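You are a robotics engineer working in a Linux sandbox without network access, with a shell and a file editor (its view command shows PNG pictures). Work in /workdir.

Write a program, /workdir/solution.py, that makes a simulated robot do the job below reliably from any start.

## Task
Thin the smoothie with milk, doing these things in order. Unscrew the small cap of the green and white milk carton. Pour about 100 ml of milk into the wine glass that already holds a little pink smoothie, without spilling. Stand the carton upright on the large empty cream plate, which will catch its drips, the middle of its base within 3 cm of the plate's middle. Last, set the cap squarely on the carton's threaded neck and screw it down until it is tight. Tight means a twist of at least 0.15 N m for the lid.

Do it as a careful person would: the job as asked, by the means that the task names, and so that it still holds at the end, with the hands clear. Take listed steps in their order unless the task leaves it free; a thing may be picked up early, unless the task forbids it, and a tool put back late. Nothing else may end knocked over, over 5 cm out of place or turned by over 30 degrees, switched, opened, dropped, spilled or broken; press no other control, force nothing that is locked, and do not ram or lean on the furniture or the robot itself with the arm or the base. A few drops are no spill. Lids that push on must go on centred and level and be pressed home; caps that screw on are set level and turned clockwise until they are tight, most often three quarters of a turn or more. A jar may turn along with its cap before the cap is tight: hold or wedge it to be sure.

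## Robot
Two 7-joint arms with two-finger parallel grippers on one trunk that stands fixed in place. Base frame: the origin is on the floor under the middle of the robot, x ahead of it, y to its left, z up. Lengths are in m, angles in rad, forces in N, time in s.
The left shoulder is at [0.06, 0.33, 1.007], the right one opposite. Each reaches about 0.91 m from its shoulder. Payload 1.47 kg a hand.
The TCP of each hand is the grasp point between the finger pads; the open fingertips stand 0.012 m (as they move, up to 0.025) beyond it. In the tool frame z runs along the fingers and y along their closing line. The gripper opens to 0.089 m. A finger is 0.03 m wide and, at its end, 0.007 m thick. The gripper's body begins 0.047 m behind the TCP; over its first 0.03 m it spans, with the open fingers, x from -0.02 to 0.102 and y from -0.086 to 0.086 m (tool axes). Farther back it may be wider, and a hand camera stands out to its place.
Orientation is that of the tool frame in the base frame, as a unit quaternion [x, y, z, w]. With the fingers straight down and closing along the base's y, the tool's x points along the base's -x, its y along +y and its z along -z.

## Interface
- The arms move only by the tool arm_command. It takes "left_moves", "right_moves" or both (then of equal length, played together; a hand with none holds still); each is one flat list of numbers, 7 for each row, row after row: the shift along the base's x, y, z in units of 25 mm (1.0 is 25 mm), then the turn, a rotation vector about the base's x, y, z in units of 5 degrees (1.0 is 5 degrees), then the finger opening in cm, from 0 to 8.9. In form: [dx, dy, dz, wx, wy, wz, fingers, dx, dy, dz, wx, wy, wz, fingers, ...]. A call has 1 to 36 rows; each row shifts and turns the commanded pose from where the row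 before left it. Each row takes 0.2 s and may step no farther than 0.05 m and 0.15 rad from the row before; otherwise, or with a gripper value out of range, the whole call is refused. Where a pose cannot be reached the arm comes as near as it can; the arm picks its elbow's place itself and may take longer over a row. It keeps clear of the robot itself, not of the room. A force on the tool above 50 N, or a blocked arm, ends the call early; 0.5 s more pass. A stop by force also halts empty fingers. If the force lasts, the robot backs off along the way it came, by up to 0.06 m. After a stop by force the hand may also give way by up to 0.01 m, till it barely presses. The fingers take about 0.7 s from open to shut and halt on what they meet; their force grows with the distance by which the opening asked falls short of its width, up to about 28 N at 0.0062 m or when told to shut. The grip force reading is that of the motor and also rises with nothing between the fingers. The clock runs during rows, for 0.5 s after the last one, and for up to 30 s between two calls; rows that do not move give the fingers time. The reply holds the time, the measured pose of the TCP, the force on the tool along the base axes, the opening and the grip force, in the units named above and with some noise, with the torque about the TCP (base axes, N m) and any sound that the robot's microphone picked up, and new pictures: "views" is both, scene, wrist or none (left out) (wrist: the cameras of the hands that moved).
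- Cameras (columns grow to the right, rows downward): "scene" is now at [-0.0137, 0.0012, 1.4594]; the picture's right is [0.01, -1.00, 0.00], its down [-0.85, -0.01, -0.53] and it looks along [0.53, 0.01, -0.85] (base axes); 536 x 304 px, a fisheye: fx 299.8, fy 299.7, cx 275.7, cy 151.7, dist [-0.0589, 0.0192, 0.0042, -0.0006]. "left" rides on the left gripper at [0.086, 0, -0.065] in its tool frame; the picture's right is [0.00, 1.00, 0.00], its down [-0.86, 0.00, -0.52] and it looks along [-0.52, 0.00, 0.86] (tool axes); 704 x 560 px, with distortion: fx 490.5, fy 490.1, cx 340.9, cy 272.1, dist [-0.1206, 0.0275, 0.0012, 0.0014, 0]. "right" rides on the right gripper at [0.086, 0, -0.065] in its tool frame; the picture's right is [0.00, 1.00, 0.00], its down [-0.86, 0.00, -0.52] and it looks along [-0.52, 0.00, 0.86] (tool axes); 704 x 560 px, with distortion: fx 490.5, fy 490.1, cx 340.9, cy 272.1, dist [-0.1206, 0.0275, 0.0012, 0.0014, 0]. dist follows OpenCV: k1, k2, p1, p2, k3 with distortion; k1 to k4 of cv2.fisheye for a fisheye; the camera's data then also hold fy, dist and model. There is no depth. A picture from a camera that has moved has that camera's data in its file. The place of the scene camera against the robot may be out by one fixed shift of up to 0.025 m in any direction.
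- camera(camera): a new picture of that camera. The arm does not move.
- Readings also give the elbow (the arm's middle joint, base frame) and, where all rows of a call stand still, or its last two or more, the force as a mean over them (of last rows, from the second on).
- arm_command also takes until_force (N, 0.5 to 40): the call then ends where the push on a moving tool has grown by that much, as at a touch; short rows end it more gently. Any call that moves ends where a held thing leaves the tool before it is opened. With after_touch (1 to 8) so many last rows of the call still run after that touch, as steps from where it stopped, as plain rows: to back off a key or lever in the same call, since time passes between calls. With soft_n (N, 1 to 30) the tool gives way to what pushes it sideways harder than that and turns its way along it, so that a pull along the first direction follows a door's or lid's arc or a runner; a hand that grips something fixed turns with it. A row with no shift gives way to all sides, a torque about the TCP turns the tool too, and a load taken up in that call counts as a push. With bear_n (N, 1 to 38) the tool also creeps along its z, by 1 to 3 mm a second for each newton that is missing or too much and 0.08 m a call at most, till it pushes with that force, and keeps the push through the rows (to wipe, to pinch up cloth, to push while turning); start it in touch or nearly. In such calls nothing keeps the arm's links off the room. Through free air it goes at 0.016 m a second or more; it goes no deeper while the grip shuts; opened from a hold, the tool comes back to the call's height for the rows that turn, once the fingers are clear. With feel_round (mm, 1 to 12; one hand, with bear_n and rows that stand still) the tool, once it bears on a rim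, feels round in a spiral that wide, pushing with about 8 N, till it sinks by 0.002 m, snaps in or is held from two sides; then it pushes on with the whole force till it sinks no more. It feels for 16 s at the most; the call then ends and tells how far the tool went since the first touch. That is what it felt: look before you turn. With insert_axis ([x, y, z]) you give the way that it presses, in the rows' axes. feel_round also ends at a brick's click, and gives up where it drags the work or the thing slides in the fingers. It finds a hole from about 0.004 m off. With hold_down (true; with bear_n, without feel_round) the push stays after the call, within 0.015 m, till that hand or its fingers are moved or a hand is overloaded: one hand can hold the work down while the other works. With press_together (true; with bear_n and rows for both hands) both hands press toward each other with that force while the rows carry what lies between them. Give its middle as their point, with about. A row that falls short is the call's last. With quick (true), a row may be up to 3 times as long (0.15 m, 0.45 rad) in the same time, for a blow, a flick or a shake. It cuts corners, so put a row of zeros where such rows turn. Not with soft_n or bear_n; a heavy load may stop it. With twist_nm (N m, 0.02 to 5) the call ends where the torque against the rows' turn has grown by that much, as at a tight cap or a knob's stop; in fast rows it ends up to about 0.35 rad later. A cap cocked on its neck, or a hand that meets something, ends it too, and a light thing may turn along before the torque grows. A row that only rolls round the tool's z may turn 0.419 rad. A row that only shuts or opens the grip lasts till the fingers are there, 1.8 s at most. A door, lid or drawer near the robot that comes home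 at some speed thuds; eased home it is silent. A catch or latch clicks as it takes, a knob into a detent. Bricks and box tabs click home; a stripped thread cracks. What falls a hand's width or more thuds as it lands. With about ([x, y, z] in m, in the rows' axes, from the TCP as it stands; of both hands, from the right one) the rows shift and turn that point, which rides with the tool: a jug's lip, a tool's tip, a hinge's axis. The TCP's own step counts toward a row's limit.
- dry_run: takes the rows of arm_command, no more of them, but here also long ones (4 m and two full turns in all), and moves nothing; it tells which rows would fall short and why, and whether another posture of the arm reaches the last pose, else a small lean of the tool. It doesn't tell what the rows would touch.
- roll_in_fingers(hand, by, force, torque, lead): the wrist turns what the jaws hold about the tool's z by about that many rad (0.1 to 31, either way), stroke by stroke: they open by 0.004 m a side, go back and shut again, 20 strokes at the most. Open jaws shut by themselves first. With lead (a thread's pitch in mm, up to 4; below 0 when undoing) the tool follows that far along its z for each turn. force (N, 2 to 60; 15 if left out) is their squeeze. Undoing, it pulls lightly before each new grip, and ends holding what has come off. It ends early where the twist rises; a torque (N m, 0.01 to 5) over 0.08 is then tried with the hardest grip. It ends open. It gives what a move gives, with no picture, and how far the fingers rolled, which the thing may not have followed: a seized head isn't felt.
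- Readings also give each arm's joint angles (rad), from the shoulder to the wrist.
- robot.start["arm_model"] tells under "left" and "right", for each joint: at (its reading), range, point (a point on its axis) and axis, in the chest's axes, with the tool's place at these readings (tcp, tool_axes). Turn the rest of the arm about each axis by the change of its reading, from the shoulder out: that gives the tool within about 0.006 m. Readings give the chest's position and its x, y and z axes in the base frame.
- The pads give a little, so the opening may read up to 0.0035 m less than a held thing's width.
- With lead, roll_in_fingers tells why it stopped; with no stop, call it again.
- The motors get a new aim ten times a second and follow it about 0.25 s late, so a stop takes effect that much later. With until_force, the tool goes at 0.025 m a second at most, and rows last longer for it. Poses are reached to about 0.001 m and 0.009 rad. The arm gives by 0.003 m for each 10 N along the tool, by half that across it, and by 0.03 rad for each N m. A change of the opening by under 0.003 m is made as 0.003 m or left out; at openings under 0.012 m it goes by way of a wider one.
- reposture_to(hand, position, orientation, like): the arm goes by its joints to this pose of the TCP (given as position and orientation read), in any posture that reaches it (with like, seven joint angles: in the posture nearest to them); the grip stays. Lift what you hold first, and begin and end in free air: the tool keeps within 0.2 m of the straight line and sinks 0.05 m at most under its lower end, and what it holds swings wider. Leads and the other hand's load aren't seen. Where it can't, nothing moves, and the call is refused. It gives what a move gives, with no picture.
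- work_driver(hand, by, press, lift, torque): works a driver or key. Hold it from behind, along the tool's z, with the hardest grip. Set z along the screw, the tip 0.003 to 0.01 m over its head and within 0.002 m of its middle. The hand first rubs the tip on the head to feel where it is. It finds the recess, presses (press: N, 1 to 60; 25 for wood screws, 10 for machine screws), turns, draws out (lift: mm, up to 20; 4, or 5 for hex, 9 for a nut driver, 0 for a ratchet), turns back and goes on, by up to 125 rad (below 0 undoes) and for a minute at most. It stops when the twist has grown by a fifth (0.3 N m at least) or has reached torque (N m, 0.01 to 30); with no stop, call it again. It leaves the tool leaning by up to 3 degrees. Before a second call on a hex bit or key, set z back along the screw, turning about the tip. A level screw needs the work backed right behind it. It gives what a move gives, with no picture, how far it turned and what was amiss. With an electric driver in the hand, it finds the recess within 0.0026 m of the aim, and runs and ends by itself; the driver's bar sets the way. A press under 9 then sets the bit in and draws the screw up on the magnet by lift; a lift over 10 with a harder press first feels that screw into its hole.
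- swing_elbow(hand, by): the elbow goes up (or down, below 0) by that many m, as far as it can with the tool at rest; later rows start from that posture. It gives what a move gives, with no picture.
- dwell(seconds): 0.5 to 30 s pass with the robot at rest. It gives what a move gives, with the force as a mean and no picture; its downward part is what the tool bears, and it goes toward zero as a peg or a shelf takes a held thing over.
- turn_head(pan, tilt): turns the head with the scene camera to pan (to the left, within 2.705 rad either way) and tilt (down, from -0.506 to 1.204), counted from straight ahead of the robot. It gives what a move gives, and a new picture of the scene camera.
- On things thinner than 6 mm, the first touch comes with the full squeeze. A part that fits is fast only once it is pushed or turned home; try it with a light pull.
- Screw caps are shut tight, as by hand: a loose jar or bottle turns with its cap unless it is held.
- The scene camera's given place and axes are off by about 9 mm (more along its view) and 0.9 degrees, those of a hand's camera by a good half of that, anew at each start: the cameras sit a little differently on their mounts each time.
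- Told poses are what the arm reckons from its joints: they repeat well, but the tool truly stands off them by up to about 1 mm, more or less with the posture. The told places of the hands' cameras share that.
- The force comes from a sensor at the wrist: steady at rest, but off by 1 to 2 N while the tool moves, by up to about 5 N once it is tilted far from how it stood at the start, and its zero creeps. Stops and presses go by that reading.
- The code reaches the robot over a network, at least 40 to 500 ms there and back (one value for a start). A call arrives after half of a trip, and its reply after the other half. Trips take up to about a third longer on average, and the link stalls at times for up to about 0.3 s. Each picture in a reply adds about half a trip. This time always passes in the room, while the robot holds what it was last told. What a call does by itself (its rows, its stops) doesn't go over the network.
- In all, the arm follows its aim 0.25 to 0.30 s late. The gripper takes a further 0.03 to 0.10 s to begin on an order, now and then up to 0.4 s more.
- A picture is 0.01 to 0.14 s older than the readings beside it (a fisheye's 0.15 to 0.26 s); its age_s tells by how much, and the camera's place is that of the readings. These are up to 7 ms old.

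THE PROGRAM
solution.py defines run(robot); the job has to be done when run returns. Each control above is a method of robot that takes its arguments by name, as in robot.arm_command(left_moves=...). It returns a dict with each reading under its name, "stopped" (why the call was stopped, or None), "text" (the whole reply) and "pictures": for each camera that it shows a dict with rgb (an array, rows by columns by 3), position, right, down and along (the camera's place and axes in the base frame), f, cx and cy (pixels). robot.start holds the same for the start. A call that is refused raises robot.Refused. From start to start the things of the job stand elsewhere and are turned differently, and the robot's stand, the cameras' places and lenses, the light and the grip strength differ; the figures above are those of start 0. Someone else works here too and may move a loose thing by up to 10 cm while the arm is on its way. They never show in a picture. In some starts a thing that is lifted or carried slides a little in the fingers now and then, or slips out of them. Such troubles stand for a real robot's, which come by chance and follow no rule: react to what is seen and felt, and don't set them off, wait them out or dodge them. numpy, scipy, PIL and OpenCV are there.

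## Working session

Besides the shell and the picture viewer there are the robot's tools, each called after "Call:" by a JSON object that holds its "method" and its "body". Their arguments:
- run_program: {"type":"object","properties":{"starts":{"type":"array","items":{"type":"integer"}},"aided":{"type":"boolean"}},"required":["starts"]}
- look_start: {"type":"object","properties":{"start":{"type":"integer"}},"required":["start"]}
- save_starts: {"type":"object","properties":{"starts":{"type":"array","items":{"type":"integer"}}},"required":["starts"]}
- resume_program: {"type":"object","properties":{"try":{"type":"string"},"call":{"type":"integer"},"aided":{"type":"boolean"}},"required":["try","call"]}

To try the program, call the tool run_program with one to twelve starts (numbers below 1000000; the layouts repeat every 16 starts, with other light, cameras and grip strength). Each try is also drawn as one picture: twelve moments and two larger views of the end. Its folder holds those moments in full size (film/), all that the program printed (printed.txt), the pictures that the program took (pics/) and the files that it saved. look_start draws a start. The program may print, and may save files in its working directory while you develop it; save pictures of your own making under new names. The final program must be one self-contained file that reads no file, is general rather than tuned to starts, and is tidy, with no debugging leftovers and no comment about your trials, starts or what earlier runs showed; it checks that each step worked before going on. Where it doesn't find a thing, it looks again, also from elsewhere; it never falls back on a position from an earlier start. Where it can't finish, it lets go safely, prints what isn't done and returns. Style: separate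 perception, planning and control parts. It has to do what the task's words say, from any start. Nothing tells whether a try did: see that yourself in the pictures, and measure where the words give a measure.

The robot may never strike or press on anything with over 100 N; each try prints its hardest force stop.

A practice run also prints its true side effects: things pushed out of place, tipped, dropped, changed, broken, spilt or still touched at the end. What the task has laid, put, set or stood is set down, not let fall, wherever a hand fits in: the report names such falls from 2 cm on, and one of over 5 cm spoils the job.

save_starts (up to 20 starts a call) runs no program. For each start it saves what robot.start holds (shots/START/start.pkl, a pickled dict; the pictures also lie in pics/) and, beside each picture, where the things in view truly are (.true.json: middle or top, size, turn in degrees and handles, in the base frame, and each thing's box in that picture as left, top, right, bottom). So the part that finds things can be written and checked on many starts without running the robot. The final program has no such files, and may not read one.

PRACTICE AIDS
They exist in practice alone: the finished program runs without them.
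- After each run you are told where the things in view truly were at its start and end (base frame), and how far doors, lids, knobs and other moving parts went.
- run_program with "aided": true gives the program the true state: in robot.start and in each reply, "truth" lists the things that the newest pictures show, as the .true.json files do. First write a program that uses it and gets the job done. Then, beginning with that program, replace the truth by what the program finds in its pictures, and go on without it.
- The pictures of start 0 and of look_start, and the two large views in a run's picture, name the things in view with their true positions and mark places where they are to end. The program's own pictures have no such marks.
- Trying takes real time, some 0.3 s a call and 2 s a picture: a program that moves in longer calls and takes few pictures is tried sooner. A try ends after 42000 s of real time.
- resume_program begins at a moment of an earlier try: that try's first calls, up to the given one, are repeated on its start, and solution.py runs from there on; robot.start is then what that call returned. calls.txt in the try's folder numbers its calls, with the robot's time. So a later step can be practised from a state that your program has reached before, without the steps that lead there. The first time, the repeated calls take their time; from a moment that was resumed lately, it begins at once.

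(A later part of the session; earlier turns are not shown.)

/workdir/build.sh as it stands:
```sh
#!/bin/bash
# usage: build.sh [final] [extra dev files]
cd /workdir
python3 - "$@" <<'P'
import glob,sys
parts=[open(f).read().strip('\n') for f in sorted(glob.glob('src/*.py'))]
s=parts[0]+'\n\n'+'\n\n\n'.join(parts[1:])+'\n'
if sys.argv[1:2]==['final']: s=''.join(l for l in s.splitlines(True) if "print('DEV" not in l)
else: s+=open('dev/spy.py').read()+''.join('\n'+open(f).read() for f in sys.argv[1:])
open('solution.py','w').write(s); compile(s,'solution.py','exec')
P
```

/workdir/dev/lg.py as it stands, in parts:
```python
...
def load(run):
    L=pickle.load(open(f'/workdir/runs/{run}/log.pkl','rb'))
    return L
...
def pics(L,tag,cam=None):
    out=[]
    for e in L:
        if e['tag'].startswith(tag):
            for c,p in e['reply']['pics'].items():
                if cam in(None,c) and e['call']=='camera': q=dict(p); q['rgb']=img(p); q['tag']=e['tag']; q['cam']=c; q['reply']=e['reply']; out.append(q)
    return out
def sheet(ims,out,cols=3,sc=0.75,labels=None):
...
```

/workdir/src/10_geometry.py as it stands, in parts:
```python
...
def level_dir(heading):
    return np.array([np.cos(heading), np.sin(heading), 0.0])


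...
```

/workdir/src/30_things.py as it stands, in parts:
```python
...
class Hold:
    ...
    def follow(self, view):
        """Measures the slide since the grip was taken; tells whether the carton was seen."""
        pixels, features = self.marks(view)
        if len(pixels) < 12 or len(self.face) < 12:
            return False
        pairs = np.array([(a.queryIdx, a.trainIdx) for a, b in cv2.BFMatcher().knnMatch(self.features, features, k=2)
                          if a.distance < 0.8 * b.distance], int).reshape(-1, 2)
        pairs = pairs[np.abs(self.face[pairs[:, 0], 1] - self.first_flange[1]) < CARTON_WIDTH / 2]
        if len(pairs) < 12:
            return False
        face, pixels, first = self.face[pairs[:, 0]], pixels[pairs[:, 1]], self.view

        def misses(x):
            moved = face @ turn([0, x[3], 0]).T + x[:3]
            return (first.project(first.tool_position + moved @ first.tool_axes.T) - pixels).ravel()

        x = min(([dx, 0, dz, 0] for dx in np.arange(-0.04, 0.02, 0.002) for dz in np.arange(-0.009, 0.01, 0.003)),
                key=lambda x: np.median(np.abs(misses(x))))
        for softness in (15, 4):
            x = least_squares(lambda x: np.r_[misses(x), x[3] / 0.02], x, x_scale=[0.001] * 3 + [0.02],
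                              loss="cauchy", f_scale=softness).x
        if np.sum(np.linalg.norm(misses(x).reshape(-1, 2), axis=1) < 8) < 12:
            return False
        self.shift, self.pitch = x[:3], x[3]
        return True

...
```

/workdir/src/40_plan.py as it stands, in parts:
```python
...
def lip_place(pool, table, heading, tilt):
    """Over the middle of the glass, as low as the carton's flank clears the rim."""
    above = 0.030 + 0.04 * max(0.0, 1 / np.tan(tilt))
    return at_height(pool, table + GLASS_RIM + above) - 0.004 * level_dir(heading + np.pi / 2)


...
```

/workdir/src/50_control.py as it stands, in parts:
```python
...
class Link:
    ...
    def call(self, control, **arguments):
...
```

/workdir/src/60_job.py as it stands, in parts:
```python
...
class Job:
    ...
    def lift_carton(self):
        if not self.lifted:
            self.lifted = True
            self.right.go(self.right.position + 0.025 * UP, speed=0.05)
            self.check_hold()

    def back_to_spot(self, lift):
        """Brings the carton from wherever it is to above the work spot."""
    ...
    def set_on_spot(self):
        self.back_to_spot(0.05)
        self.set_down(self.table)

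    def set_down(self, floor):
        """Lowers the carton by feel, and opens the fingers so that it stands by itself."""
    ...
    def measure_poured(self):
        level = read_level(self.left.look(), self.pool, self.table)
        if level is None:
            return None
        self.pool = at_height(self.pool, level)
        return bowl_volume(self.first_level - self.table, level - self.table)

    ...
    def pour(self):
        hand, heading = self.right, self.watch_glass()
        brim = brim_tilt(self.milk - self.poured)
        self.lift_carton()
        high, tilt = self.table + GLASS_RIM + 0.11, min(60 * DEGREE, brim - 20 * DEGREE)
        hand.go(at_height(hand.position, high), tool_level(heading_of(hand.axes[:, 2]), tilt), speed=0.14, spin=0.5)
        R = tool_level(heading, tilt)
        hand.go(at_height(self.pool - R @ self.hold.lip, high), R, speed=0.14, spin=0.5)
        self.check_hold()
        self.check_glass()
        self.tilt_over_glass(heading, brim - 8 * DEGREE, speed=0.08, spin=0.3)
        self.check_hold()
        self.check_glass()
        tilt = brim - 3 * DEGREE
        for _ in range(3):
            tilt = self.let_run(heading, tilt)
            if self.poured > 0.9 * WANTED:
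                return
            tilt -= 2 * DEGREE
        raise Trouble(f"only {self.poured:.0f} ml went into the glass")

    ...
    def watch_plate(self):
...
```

View /workdir/v/pour_008_start9.png

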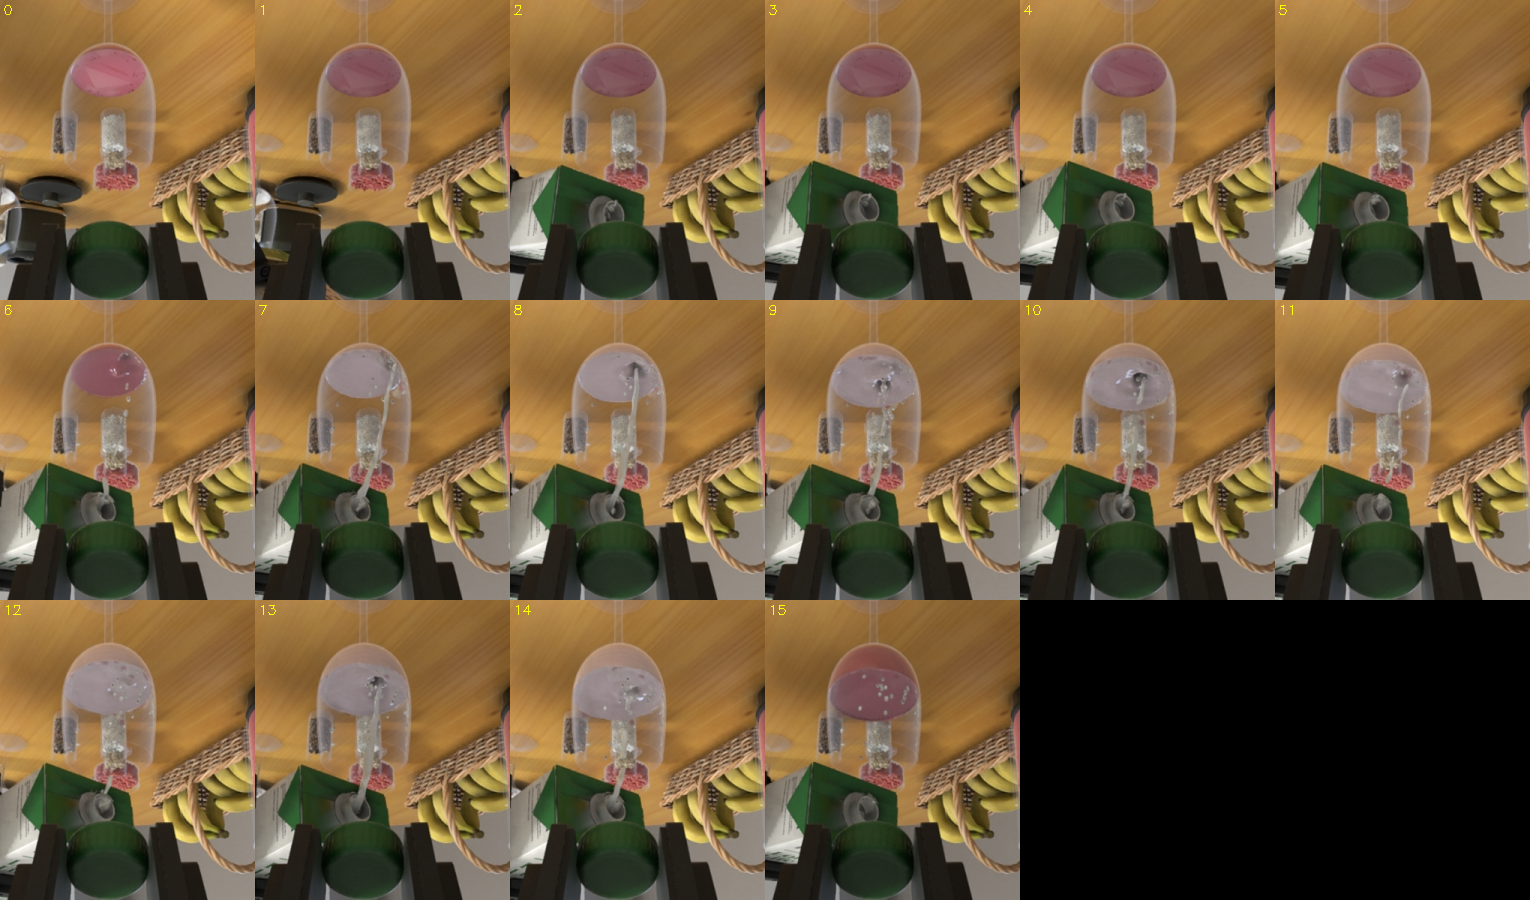

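```bash
cd /workdir/dev; python3 - <<'P'
from lg import *
L=load('008_start9')
for i in (38,79,89,97,106,107,108):
    print(i,L[i]['call'],{k:v for k,v in L[i]['kw'].items() if 'moves' not in k}); print(L[i]['text']); print([k for k in L[i]['reply']]); print()
P
```

```text
38 roll_in_fingers {'hand': 'left', 'by': -12, 'force': 30, 'lead': -3.0}
time_s: 105.5
left_position: [0.4671, -0.1112, 0.9905]
left_orientation: [0.501, 0.866, -0.003, -0.001]
left_ft_force: [0.3, 0.2, -0.3]
left_ft_torque: [-0.04, 0.04, -0.01]
left_finger_gap: 0.0272
left_grasp_force: 28.1
left_joint angles: [1.025, 0.457, -0.271, 1.381, 0.127, 1.321, 2.843]
left_elbow: [0.163, 0.188, 1.248]
right_position: [0.4574, -0.1092, 0.8498]
right_orientation: [0.704, -0.063, 0.704, 0.063]
right_ft_force: [0.5, 0.0, 0.4]
right_ft_torque: [0.03, 0.03, -0.03]
right_finger_gap: 0.0589
right_grasp_force: 17.8
right_joint angles: [-0.08, 0.813, 1.009, 2.628, -2.334, 2.086, 2.7]
right_elbow: [0.2949, -0.3039, 1.1879]
chest position: [0.0001, 0.0, 1.0071]
chest axes: [[1.0, 0.0, 0.0], [0.0, 1.0, 0.0], [0.0, 0.0, 1.0]]
head pan, tilt: [-0.089, 0.846]
fingers rolled: -6.999
strokes: 4
stopped: it has come off its thread and is still held
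['stopped', 'time_s', 'left_position', 'left_orientation', 'left_ft_force', 'left_ft_torque', 'left_finger_gap', 'left_grasp_force', 'left_joint angles', 'left_elbow', 'right_position', 'right_orientation', 'right_ft_force', 'right_ft_torque', 'right_finger_gap', 'right_grasp_force', 'right_joint angles', 'right_elbow', 'chest position', 'chest axes', 'head pan, tilt', 'fingers rolled', 'strokes', 'pics']

79 arm_command {}
time_s: 144.3
left_position: [0.5788, 0.2134, 1.079]
left_orientation: [0.462, 0.84, -0.136, 0.248]
left_ft_force: [-0.8, 0.6, 0.3]
left_mean force: [-0.7, 0.66, 0.12]
left_ft_torque: [-0.06, -0.07, 0.02]
left_finger_gap: 0.0272
left_grasp_force: 28.0
left_joint angles: [0.578, -0.105, -0.494, 1.981, 0.499, 0.951, 1.983]
left_elbow: [0.0869, 0.3421, 1.3029]
right_position: [0.6197, -0.0232, 0.9959]
right_orientation: [0.556, 0.436, 0.447, 0.55]
right_ft_force: [0.4, -0.2, -1.4]
right_mean force: [0.34, -0.24, -1.48]
right_ft_torque: [0.0, 0.14, -0.02]
right_finger_gap: 0.0589
right_grasp_force: 17.3
right_joint angles: [-0.075, 0.611, 1.004, 2.079, -2.276, 1.578, 0.75]
right_elbow: [0.254, -0.2999, 1.231]
right joints allow a turn about the tool's z of: [2.967, -3.84]
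chest position: [0.0001, 0.0, 1.0071]
chest axes: [[1.0, 0.0, 0.0], [0.0, 1.0, 0.0], [0.0, 0.0, 1.0]]
head pan, tilt: [-0.089, 0.846]
['stopped', 'time_s', 'left_position', 'left_orientation', 'left_ft_force', 'left_mean force', 'left_ft_torque', 'left_finger_gap', 'left_grasp_force', 'left_joint angles', 'left_elbow', 'right_position', 'right_orientation', 'right_ft_force', 'right_mean force', 'right_ft_torque', 'right_finger_gap', 'right_grasp_force', 'right_joint angles', 'right_elbow', "right joints allow a turn about the tool's z of", 'chest position', 'chest axes', 'head pan, tilt', 'pics']

89 dry_run {}
every row is in reach
['stopped', 'every row is in reach', 'pics']

97 arm_command {}
time_s: 170.7
left_position: [0.4066, 0.3631, 1.1702]
left_orientation: [0.528, 0.845, -0.041, 0.067]
left_ft_force: [-0.4, 0.1, 0.5]
left_mean force: [-0.23, -0.01, 0.19]
left_ft_torque: [-0.01, -0.04, 0.0]
left_finger_gap: 0.0268
left_grasp_force: 27.4
left_joint angles: [0.459, -0.49, -0.452, 1.883, -0.07, 1.628, 2.065]
left_elbow: [-0.0158, 0.393, 1.2879]
right_position: [0.461, 0.2381, 0.8568]
right_orientation: [0.698, 0.117, 0.696, -0.117]
right_ft_force: [-0.2, 0.1, 0.4]
right_mean force: [-0.11, 0.16, 0.14]
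right_ft_torque: [-0.05, 0.07, -0.05]
right_finger_gap: 0.0724
right_grasp_force: 0.0
right_joint angles: [0.466, 1.056, 0.86, 1.868, -2.663, 1.611, 2.33]
right_elbow: [0.2849, -0.1721, 1.122]
right joints allow a turn about the tool's z of: [1.047, -5.76]
chest position: [0.0001, 0.0, 1.0071]
chest axes: [[1.0, 0.0, 0.0], [0.0, 1.0, 0.0], [0.0, 0.0, 1.0]]
head pan, tilt: [-0.089, 0.846]
['stopped', 'time_s', 'left_position', 'left_orientation', 'left_ft_force', 'left_mean force', 'left_ft_torque', 'left_finger_gap', 'left_grasp_force', 'left_joint angles', 'left_elbow', 'right_position', 'right_orientation', 'right_ft_force', 'right_mean force', 'right_ft_torque', 'right_finger_gap', 'right_grasp_force', 'right_joint angles', 'right_elbow', "right joints allow a turn about the tool's z of", 'chest position', 'chest axes', 'head pan, tilt', 'pics']

106 arm_command {'until_force': 2.5}
time_s: 190.7
left_position: [0.4695, 0.2385, 0.9891]
left_orientation: [0.753, 0.657, -0.001, 0.003]
left_ft_force: [0.1, 0.1, 0.5]
left_ft_torque: [-0.12, 0.02, 0.0]
left_finger_gap: 0.0268
left_grasp_force: 28.0
left_joint angles: [0.798, -0.215, -0.539, 2.171, -0.115, 1.154, 1.749]
left_elbow: [0.0661, 0.3619, 1.3031]
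right_position: [0.4624, 0.2374, 0.8579]
right_orientation: [0.698, 0.118, 0.696, -0.118]
right_ft_force: [-0.3, 0.1, 0.7]
right_ft_torque: [-0.05, 0.1, -0.02]
right_finger_gap: 0.0589
right_grasp_force: 16.9
right_joint angles: [0.463, 1.051, 0.86, 1.869, -2.665, 1.606, 2.332]
right_elbow: [0.2851, -0.174, 1.123]
left joints allow a turn about the tool's z of: [5.585, -1.396]
chest position: [0.0001, 0.0, 1.0071]
chest axes: [[1.0, 0.0, 0.0], [0.0, 1.0, 0.0], [0.0, 0.0, 1.0]]
head pan, tilt: [-0.089, 0.846]
stopped in row 17 (left hand): the force on the tool changed by as much as was asked; the commanded pose now lies on the row's line, as far along as the tool got
['stopped', 'time_s', 'left_position', 'left_orientation', 'left_ft_force', 'left_ft_torque', 'left_finger_gap', 'left_grasp_force', 'left_joint angles', 'left_elbow', 'right_position', 'right_orientation', 'right_ft_force', 'right_ft_torque', 'right_finger_gap', 'right_grasp_force', 'right_joint angles', 'right_elbow', "left joints allow a turn about the tool's z of", 'chest position', 'chest axes', 'head pan, tilt', 'stopped in row 17 (left hand)', 'pics']

107 arm_command {'until_force': 2.5}
time_s: 192.3
left_position: [0.4695, 0.2389, 0.9891]
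left_orientation: [0.753, 0.657, -0.001, 0.002]
left_ft_force: [-0.3, -0.6, 0.5]
left_ft_torque: [-0.23, 0.0, 0.0]
left_finger_gap: 0.0268
left_grasp_force: 27.7
left_joint angles: [0.796, -0.215, -0.536, 2.171, -0.117, 1.155, 1.749]
left_elbow: [0.0661, 0.3619, 1.3031]
right_position: [0.4624, 0.2377, 0.8579]
right_orientation: [0.698, 0.118, 0.696, -0.118]
right_ft_force: [-0.1, 0.0, 1.1]
right_ft_torque: [-0.09, 0.16, -0.01]
right_finger_gap: 0.0589
right_grasp_force: 16.8
right_joint angles: [0.463, 1.051, 0.86, 1.869, -2.665, 1.606, 2.33]
right_elbow: [0.2849, -0.1729, 1.123]
left joints allow a turn about the tool's z of: [5.585, -1.396]
chest position: [0.0001, 0.0, 1.0071]
chest axes: [[1.0, 0.0, 0.0], [0.0, 1.0, 0.0], [0.0, 0.0, 1.0]]
head pan, tilt: [-0.089, 0.846]
stopped in row 5 (left hand): the force on the tool changed by as much as was asked; the commanded pose now lies on the row's line, as far along as the tool got
['stopped', 'time_s', 'left_position', 'left_orientation', 'left_ft_force', 'left_ft_torque', 'left_finger_gap', 'left_grasp_force', 'left_joint angles', 'left_elbow', 'right_position', 'right_orientation', 'right_ft_force', 'right_ft_torque', 'right_finger_gap', 'right_grasp_force', 'right_joint angles', 'right_elbow', "left joints allow a turn about the tool's z of", 'chest position', 'chest axes', 'head pan, tilt', 'stopped in row 5 (left hand)', 'pics']

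108 roll_in_fingers {'hand': 'left', 'by': 12, 'force': 20, 'lead': 3.0, 'torque': 0.25}
time_s: 217.5
left_position: [0.4698, 0.2398, 0.9867]
left_orientation: [0.997, -0.083, -0.004, 0.002]
left_ft_force: [-0.1, -0.2, 0.1]
left_mean force: [-0.16, 0.07, 0.01]
left_ft_torque: [0.02, 0.0, 0.0]
left_finger_gap: 0.0409
left_grasp_force: 0.1
left_joint angles: [0.709, -0.194, -0.463, 2.168, -0.089, 1.157, 0.126]
left_elbow: [0.0669, 0.3541, 1.3041]
right_position: [0.4625, 0.2376, 0.8577]
right_orientation: [0.698, 0.118, 0.696, -0.118]
right_ft_force: [0.3, -0.4, 0.7]
right_mean force: [0.38, -0.67, 0.73]
right_ft_torque: [-0.06, 0.09, 0.04]
right_finger_gap: 0.0589
right_grasp_force: 17.2
right_joint angles: [0.463, 1.052, 0.859, 1.869, -2.665, 1.606, 2.33]
right_elbow: [0.2849, -0.1729, 1.123]
chest position: [0.0001, 0.0, 1.0071]
chest axes: [[1.0, 0.0, 0.0], [0.0, 1.0, 0.0], [0.0, 0.0, 1.0]]
head pan, tilt: [-0.089, 0.846]
fingers rolled: 4.433
strokes: 4
stopped: the twist at the wrist rose to the torque asked for
['stopped', 'time_s', 'left_position', 'left_orientation', 'left_ft_force', 'left_mean force', 'left_ft_torque', 'left_finger_gap', 'left_grasp_force', 'left_joint angles', 'left_elbow', 'right_position', 'right_orientation', 'right_ft_force', 'right_mean force', 'right_ft_torque', 'right_finger_gap', 'right_grasp_force', 'right_joint angles', 'right_elbow', 'chest position', 'chest axes', 'head pan, tilt', 'fingers rolled', 'strokes', 'pics']
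```

```bash
cd /workdir/dev; python3 - <<'P'
from lg import *
for run in('008_start9','008_start3'):
    L=load(run)
    P=pics(L,'screw_on','left')+pics(L,'finish','left')
    sheet([p['rgb'] for p in P],f'/workdir/v/s_{run}.png',4,0.6,[p['tag'] for p in P])
    for i,e in enumerate(L):
        if e['tag'].startswith('screw_on') or 'set_down' in e['tag'] or e['tag'].startswith('unscrew'):
            r=e['reply']
            if 'left_position' in r: print(i,e['call'],e['tag'],r['time_s'],r['left_position'],r['left_ft_force'],r['left_finger_gap'],r.get('right_position'),r.get('right_ft_force'),r.get('fingers rolled'))
import numpy as np,cv2
cv2.imwrite('/workdir/v/a.png',np.vstack([cv2.imread(f'/workdir/v/s_{r}.png') for r in('008_start9','008_start3')]))
P
```

```text
30 arm_command unscrew 62.5 [0.4658, -0.1093, 1.0427] [0.2, -0.1, 0.2] 0.0452 [0.4576, -0.1092, 0.8499] [-0.1, 0.2, 0.6] None
31 arm_command unscrew 64.0 [0.467, -0.1117, 0.9981] [0.1, 0.0, 0.1] 0.0452 [0.4576, -0.1092, 0.8499] [0.0, 0.1, 0.7] None
32 arm_command unscrew 67.6 [0.4674, -0.1119, 0.9743] [-0.1, -0.1, 0.8] 0.0452 [0.4577, -0.1092, 0.8499] [0.3, 0.1, 0.7] None
33 arm_command unscrew 69.1 [0.4666, -0.1118, 0.9744] [0.1, 0.2, 0.6] 0.0452 [0.4577, -0.1092, 0.8499] [0.2, -0.1, 0.6] None
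34 arm_command unscrew/grip_cap 70.1 [0.4666, -0.1115, 0.9815] [0.2, -0.2, -0.3] 0.0452 [0.4576, -0.1092, 0.8499] [0.3, 0.2, 0.7] None
35 arm_command unscrew/grip_cap 71.0 [0.4668, -0.1123, 0.9832] [0.0, -0.1, 0.0] 0.0452 [0.4576, -0.1092, 0.8499] [0.0, 0.0, 0.6] None
36 arm_command unscrew/grip_cap 71.9 [0.4666, -0.1112, 0.9816] [0.1, -0.2, 0.1] 0.0452 [0.4576, -0.1092, 0.8499] [0.0, 0.2, 0.6] None
37 arm_command unscrew/grip_cap 73.8 [0.4669, -0.1116, 0.9819] [0.4, 0.7, 0.0] 0.0272 [0.4574, -0.1093, 0.8499] [0.2, -1.1, 0.6] None
38 roll_in_fingers unscrew 105.5 [0.4671, -0.1112, 0.9905] [0.3, 0.2, -0.3] 0.0272 [0.4574, -0.1092, 0.8498] [0.5, 0.0, 0.4] -6.999
39 arm_command unscrew 107.1 [0.4672, -0.1116, 1.0217] [-0.1, 0.2, 0.4] 0.0272 [0.4574, -0.1092, 0.8498] [0.8, -0.1, 0.9] None
41 arm_command unscrew 108.5 [0.4668, -0.1117, 1.037] [0.2, -0.1, -0.1] 0.0272 [0.4574, -0.1093, 0.8498] [0.0, -0.2, 0.5] None
95 arm_command stand_on_plate/set_down 167.9 [0.4066, 0.3632, 1.1702] [-0.2, -0.1, 0.4] 0.0268 [0.4618, 0.2367, 0.8565] [0.3, -0.1, -0.9] None
96 arm_command stand_on_plate/set_down 169.4 [0.4066, 0.3632, 1.1702] [-0.3, 0.1, 0.2] 0.0268 [0.461, 0.2381, 0.8566] [0.2, 0.3, -1.0] None
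97 arm_command stand_on_plate/set_down 170.7 [0.4066, 0.3631, 1.1702] [-0.4, 0.1, 0.5] 0.0268 [0.461, 0.2381, 0.8568] [-0.2, 0.1, 0.4] None
101 arm_command screw_on 179.5 [0.4693, 0.239, 1.0462] [0.0, -0.1, 0.2] 0.0268 [0.4625, 0.2372, 0.8578] [-0.4, 0.2, 0.6] None
103 arm_command screw_on 184.6 [0.4689, 0.2388, 1.0457] [0.1, 0.0, -0.1] 0.0268 [0.4626, 0.2373, 0.8578] [-0.1, 0.2, 0.7] None
105 arm_command screw_on 186.7 [0.4696, 0.2389, 1.005] [-0.1, 0.0, 0.3] 0.0268 [0.4625, 0.2372, 0.8578] [-0.1, 0.0, 0.7] None
106 arm_command screw_on 190.7 [0.4695, 0.2385, 0.9891] [0.1, 0.1, 0.5] 0.0268 [0.4624, 0.2374, 0.8579] [-0.3, 0.1, 0.7] None
107 arm_command screw_on 192.3 [0.4695, 0.2389, 0.9891] [-0.3, -0.6, 0.5] 0.0268 [0.4624, 0.2377, 0.8579] [-0.1, 0.0, 1.1] None
108 roll_in_fingers screw_on 217.5 [0.4698, 0.2398, 0.9867] [-0.1, -0.2, 0.1] 0.0409 [0.4625, 0.2376, 0.8577] [0.3, -0.4, 0.7] 4.433
109 arm_command screw_on/leave_cap 218.6 [0.4698, 0.2397, 0.9867] [0.1, 0.1, 0.1] 0.0448 [0.4625, 0.2377, 0.8577] [0.2, -0.4, 0.7] None
110 arm_command screw_on/leave_cap 220.1 [0.4701, 0.2395, 1.0445] [-0.2, -0.1, 0.1] 0.0448 [0.4625, 0.2377, 0.8577] [0.0, -0.2, 0.7] None
30 arm_command unscrew 64.0 [0.4315, -0.1002, 1.0435] [-0.3, 0.4, 0.0] 0.0449 [0.4301, -0.0985, 0.8498] [-0.9, -0.9, -0.1] None
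31 arm_command unscrew 65.3 [0.4387, -0.0989, 0.9978] [0.0, 0.0, 0.3] 0.0449 [0.43, -0.0985, 0.8498] [-0.5, -0.5, 0.0] None
32 arm_command unscrew 69.0 [0.4384, -0.0993, 0.9742] [-0.3, 0.4, 0.8] 0.0449 [0.43, -0.0985, 0.8498] [-0.6, -0.7, 0.0] None
33 arm_command unscrew 70.6 [0.4388, -0.099, 0.9744] [-0.2, 0.2, 0.5] 0.0449 [0.4301, -0.0985, 0.8498] [-0.4, -0.4, -0.2] None
34 arm_command unscrew/grip_cap 71.7 [0.4392, -0.0987, 0.9832] [0.2, 0.0, 0.7] 0.0449 [0.43, -0.0985, 0.8498] [-0.9, -0.1, 0.0] None
35 arm_command unscrew/grip_cap 72.6 [0.4381, -0.0987, 0.9816] [0.1, 0.2, 0.0] 0.0449 [0.43, -0.0985, 0.8498] [-0.8, -0.3, 0.0] None
36 arm_command unscrew/grip_cap 73.5 [0.4379, -0.0983, 0.9819] [0.2, 0.2, 0.4] 0.0449 [0.43, -0.0985, 0.8498] [-0.9, -0.4, 0.0] None
37 arm_command unscrew/grip_cap 74.8 [0.4376, -0.0983, 0.9828] [-0.2, 0.9, 2.2] 0.0271 [0.4302, -0.0984, 0.8498] [0.0, 0.0, 0.0] None
38 roll_in_fingers unscrew 104.9 [0.4378, -0.0983, 0.991] [0.2, 0.0, -0.1] 0.0271 [0.43, -0.0984, 0.8498] [-0.7, -0.2, -0.1] -6.824
39 arm_command unscrew 106.6 [0.4371, -0.0983, 1.0214] [0.3, 0.1, 0.0] 0.0271 [0.43, -0.0984, 0.8498] [-0.6, 0.1, -0.1] None
41 arm_command unscrew 108.1 [0.4371, -0.0984, 1.0378] [0.5, -0.1, -0.3] 0.0271 [0.43, -0.0984, 0.8498] [-0.5, 0.1, -0.2] None
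95 arm_command stand_on_plate/set_down 170.2 [0.358, 0.328, 1.1691] [0.1, 0.4, 0.2] 0.0271 [0.418, 0.2011, 0.8563] [-0.2, -0.2, -2.8] None
96 arm_command stand_on_plate/set_down 171.7 [0.358, 0.328, 1.1691] [0.0, 0.4, 0.1] 0.0271 [0.4179, 0.2013, 0.8562] [-0.2, 0.0, -2.4] None
97 arm_command stand_on_plate/set_down 172.9 [0.358, 0.328, 1.1692] [0.2, 0.5, 0.2] 0.0271 [0.4179, 0.2013, 0.8564] [-0.1, -0.4, 0.2] None
101 arm_command screw_on 181.4 [0.4259, 0.2057, 1.0469] [0.1, 0.2, 0.0] 0.0271 [0.4185, 0.2022, 0.8583] [-0.6, -0.3, 0.2] None
103 arm_command screw_on 186.7 [0.4253, 0.2037, 1.0466] [-0.3, 0.2, 0.0] 0.0271 [0.4183, 0.2022, 0.8582] [-0.5, -0.1, 0.3] None
105 arm_command screw_on 188.9 [0.4253, 0.2052, 1.005] [-0.3, 0.0, -0.2] 0.0271 [0.4183, 0.2022, 0.8582] [-0.5, -0.1, 0.2] None
106 arm_command screw_on 189.9 [0.4254, 0.2043, 1.0039] [-0.2, 0.6, -0.2] 0.0271 [0.4183, 0.2022, 0.8582] [-0.5, -0.3, 0.2] None
107 arm_command screw_on 190.8 [0.4255, 0.204, 1.0051] [-0.1, 0.7, -0.4] 0.0271 [0.4183, 0.2022, 0.8582] [-0.6, -0.5, 0.2] None
108 arm_command screw_on 193.3 [0.4259, 0.2042, 0.9963] [-0.2, 0.6, 0.1] 0.0271 [0.4183, 0.2022, 0.8582] [-0.5, -0.2, 0.1] None
109 arm_command screw_on 195.6 [0.4248, 0.204, 0.9921] [-0.3, 0.2, 0.2] 0.0271 [0.4185, 0.2021, 0.858] [0.2, -0.4, 0.1] None
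110 arm_command screw_on 197.0 [0.4252, 0.2042, 0.9921] [-0.7, 0.0, 0.3] 0.0271 [0.4186, 0.2022, 0.8581] [-0.3, -0.4, 0.2] None
111 roll_in_fingers screw_on 222.3 [0.4251, 0.2043, 0.9892] [0.2, 0.0, -0.2] 0.0413 [0.4187, 0.2022, 0.8579] [-0.3, 0.0, 0.4] 4.608
112 arm_command screw_on/leave_cap 223.2 [0.4251, 0.2043, 0.9892] [0.2, 0.0, -0.2] 0.0451 [0.4186, 0.2022, 0.8579] [-0.2, -0.1, 0.2] None
113 arm_command screw_on/leave_cap 224.8 [0.4252, 0.204, 1.0439] [-0.1, 0.0, 0.0] 0.0451 [0.4187, 0.2022, 0.8579] [0.0, 0.1, 0.3] None
```

View /workdir/v/a.png

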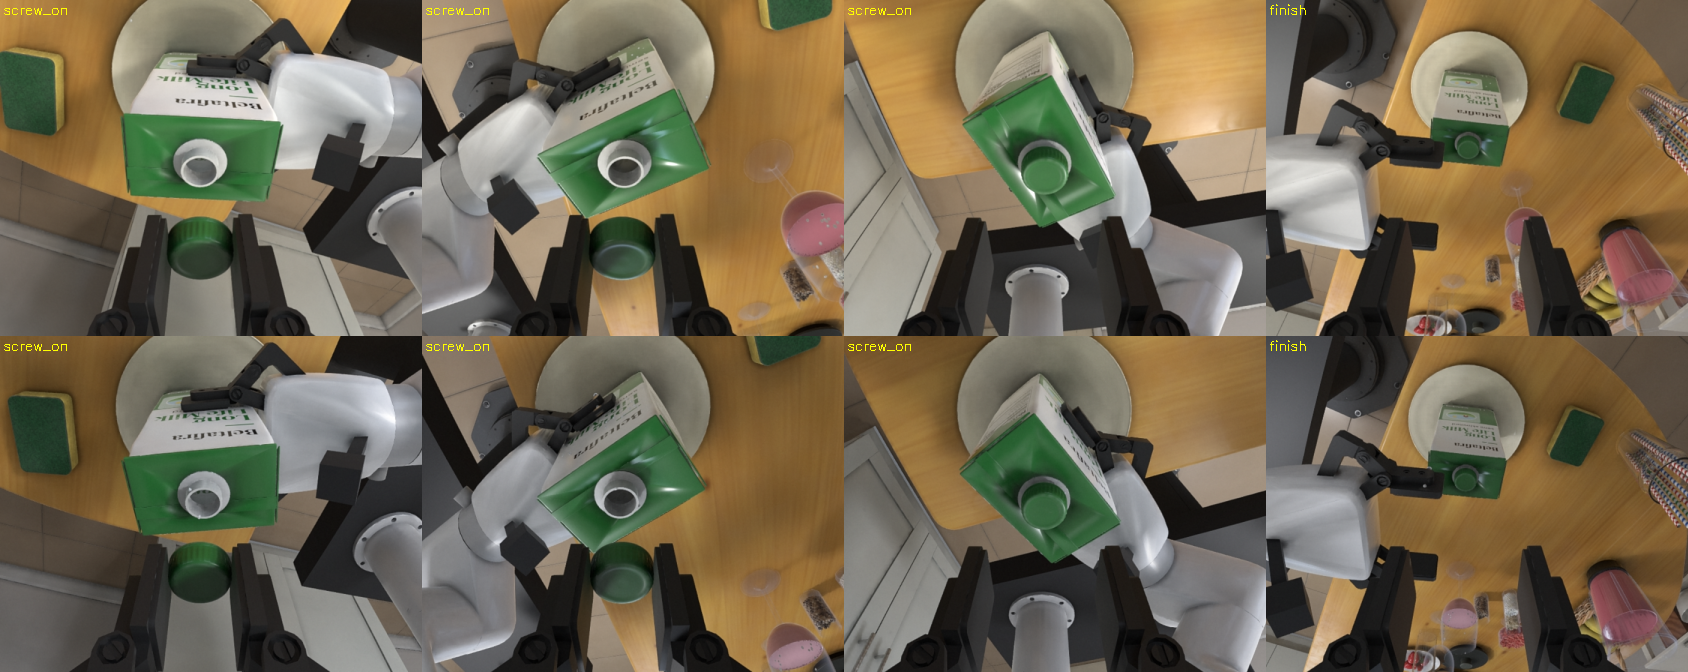

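```bash
cd /workdir; python3 - <<'P'
import re
p='src/30_things.py'; s=open(p).read()
s=s.replace("""        x = min(([dx, 0, dz, 0] for dx in np.arange(-0.04, 0.02, 0.002) for dz in np.arange(-0.009, 0.01, 0.003)),
                key=lambda x: np.median(np.abs(misses(x))))
""","""        x = min(([0.002 * i, 0, 0.003 * k, 0] for i in range(-20, 10) for k in range(-3, 4)),
                key=lambda x: np.median(np.abs(misses(x))))
""")
open(p,'w').write(s)
p='src/60_job.py'; s=open(p).read()
s=s.replace("""        self.lift_carton()
        high, tilt =""","""        self.lift_carton()
        print('DEV weigh before', self.link.call("dwell", seconds=1.5)["right_mean force"], self.milk)
        high, tilt =""")
s=s.replace("""        self.back_to_spot(0.05)
        self.watch_plate()
""","""        self.back_to_spot(0.05)
        print('DEV weigh after', self.link.call("dwell", seconds=1.5)["right_mean force"], self.measure_poured())
        self.watch_plate()
""")
open(p,'w').write(s)
p='src/40_plan.py'; s=open(p).read()
s=s.replace("- 0.004 * level_dir(heading + np.pi / 2)","- 0.008 * level_dir(heading + np.pi / 2)")
open(p,'w').write(s)
P
./build.sh
```

```text
(no output)
```

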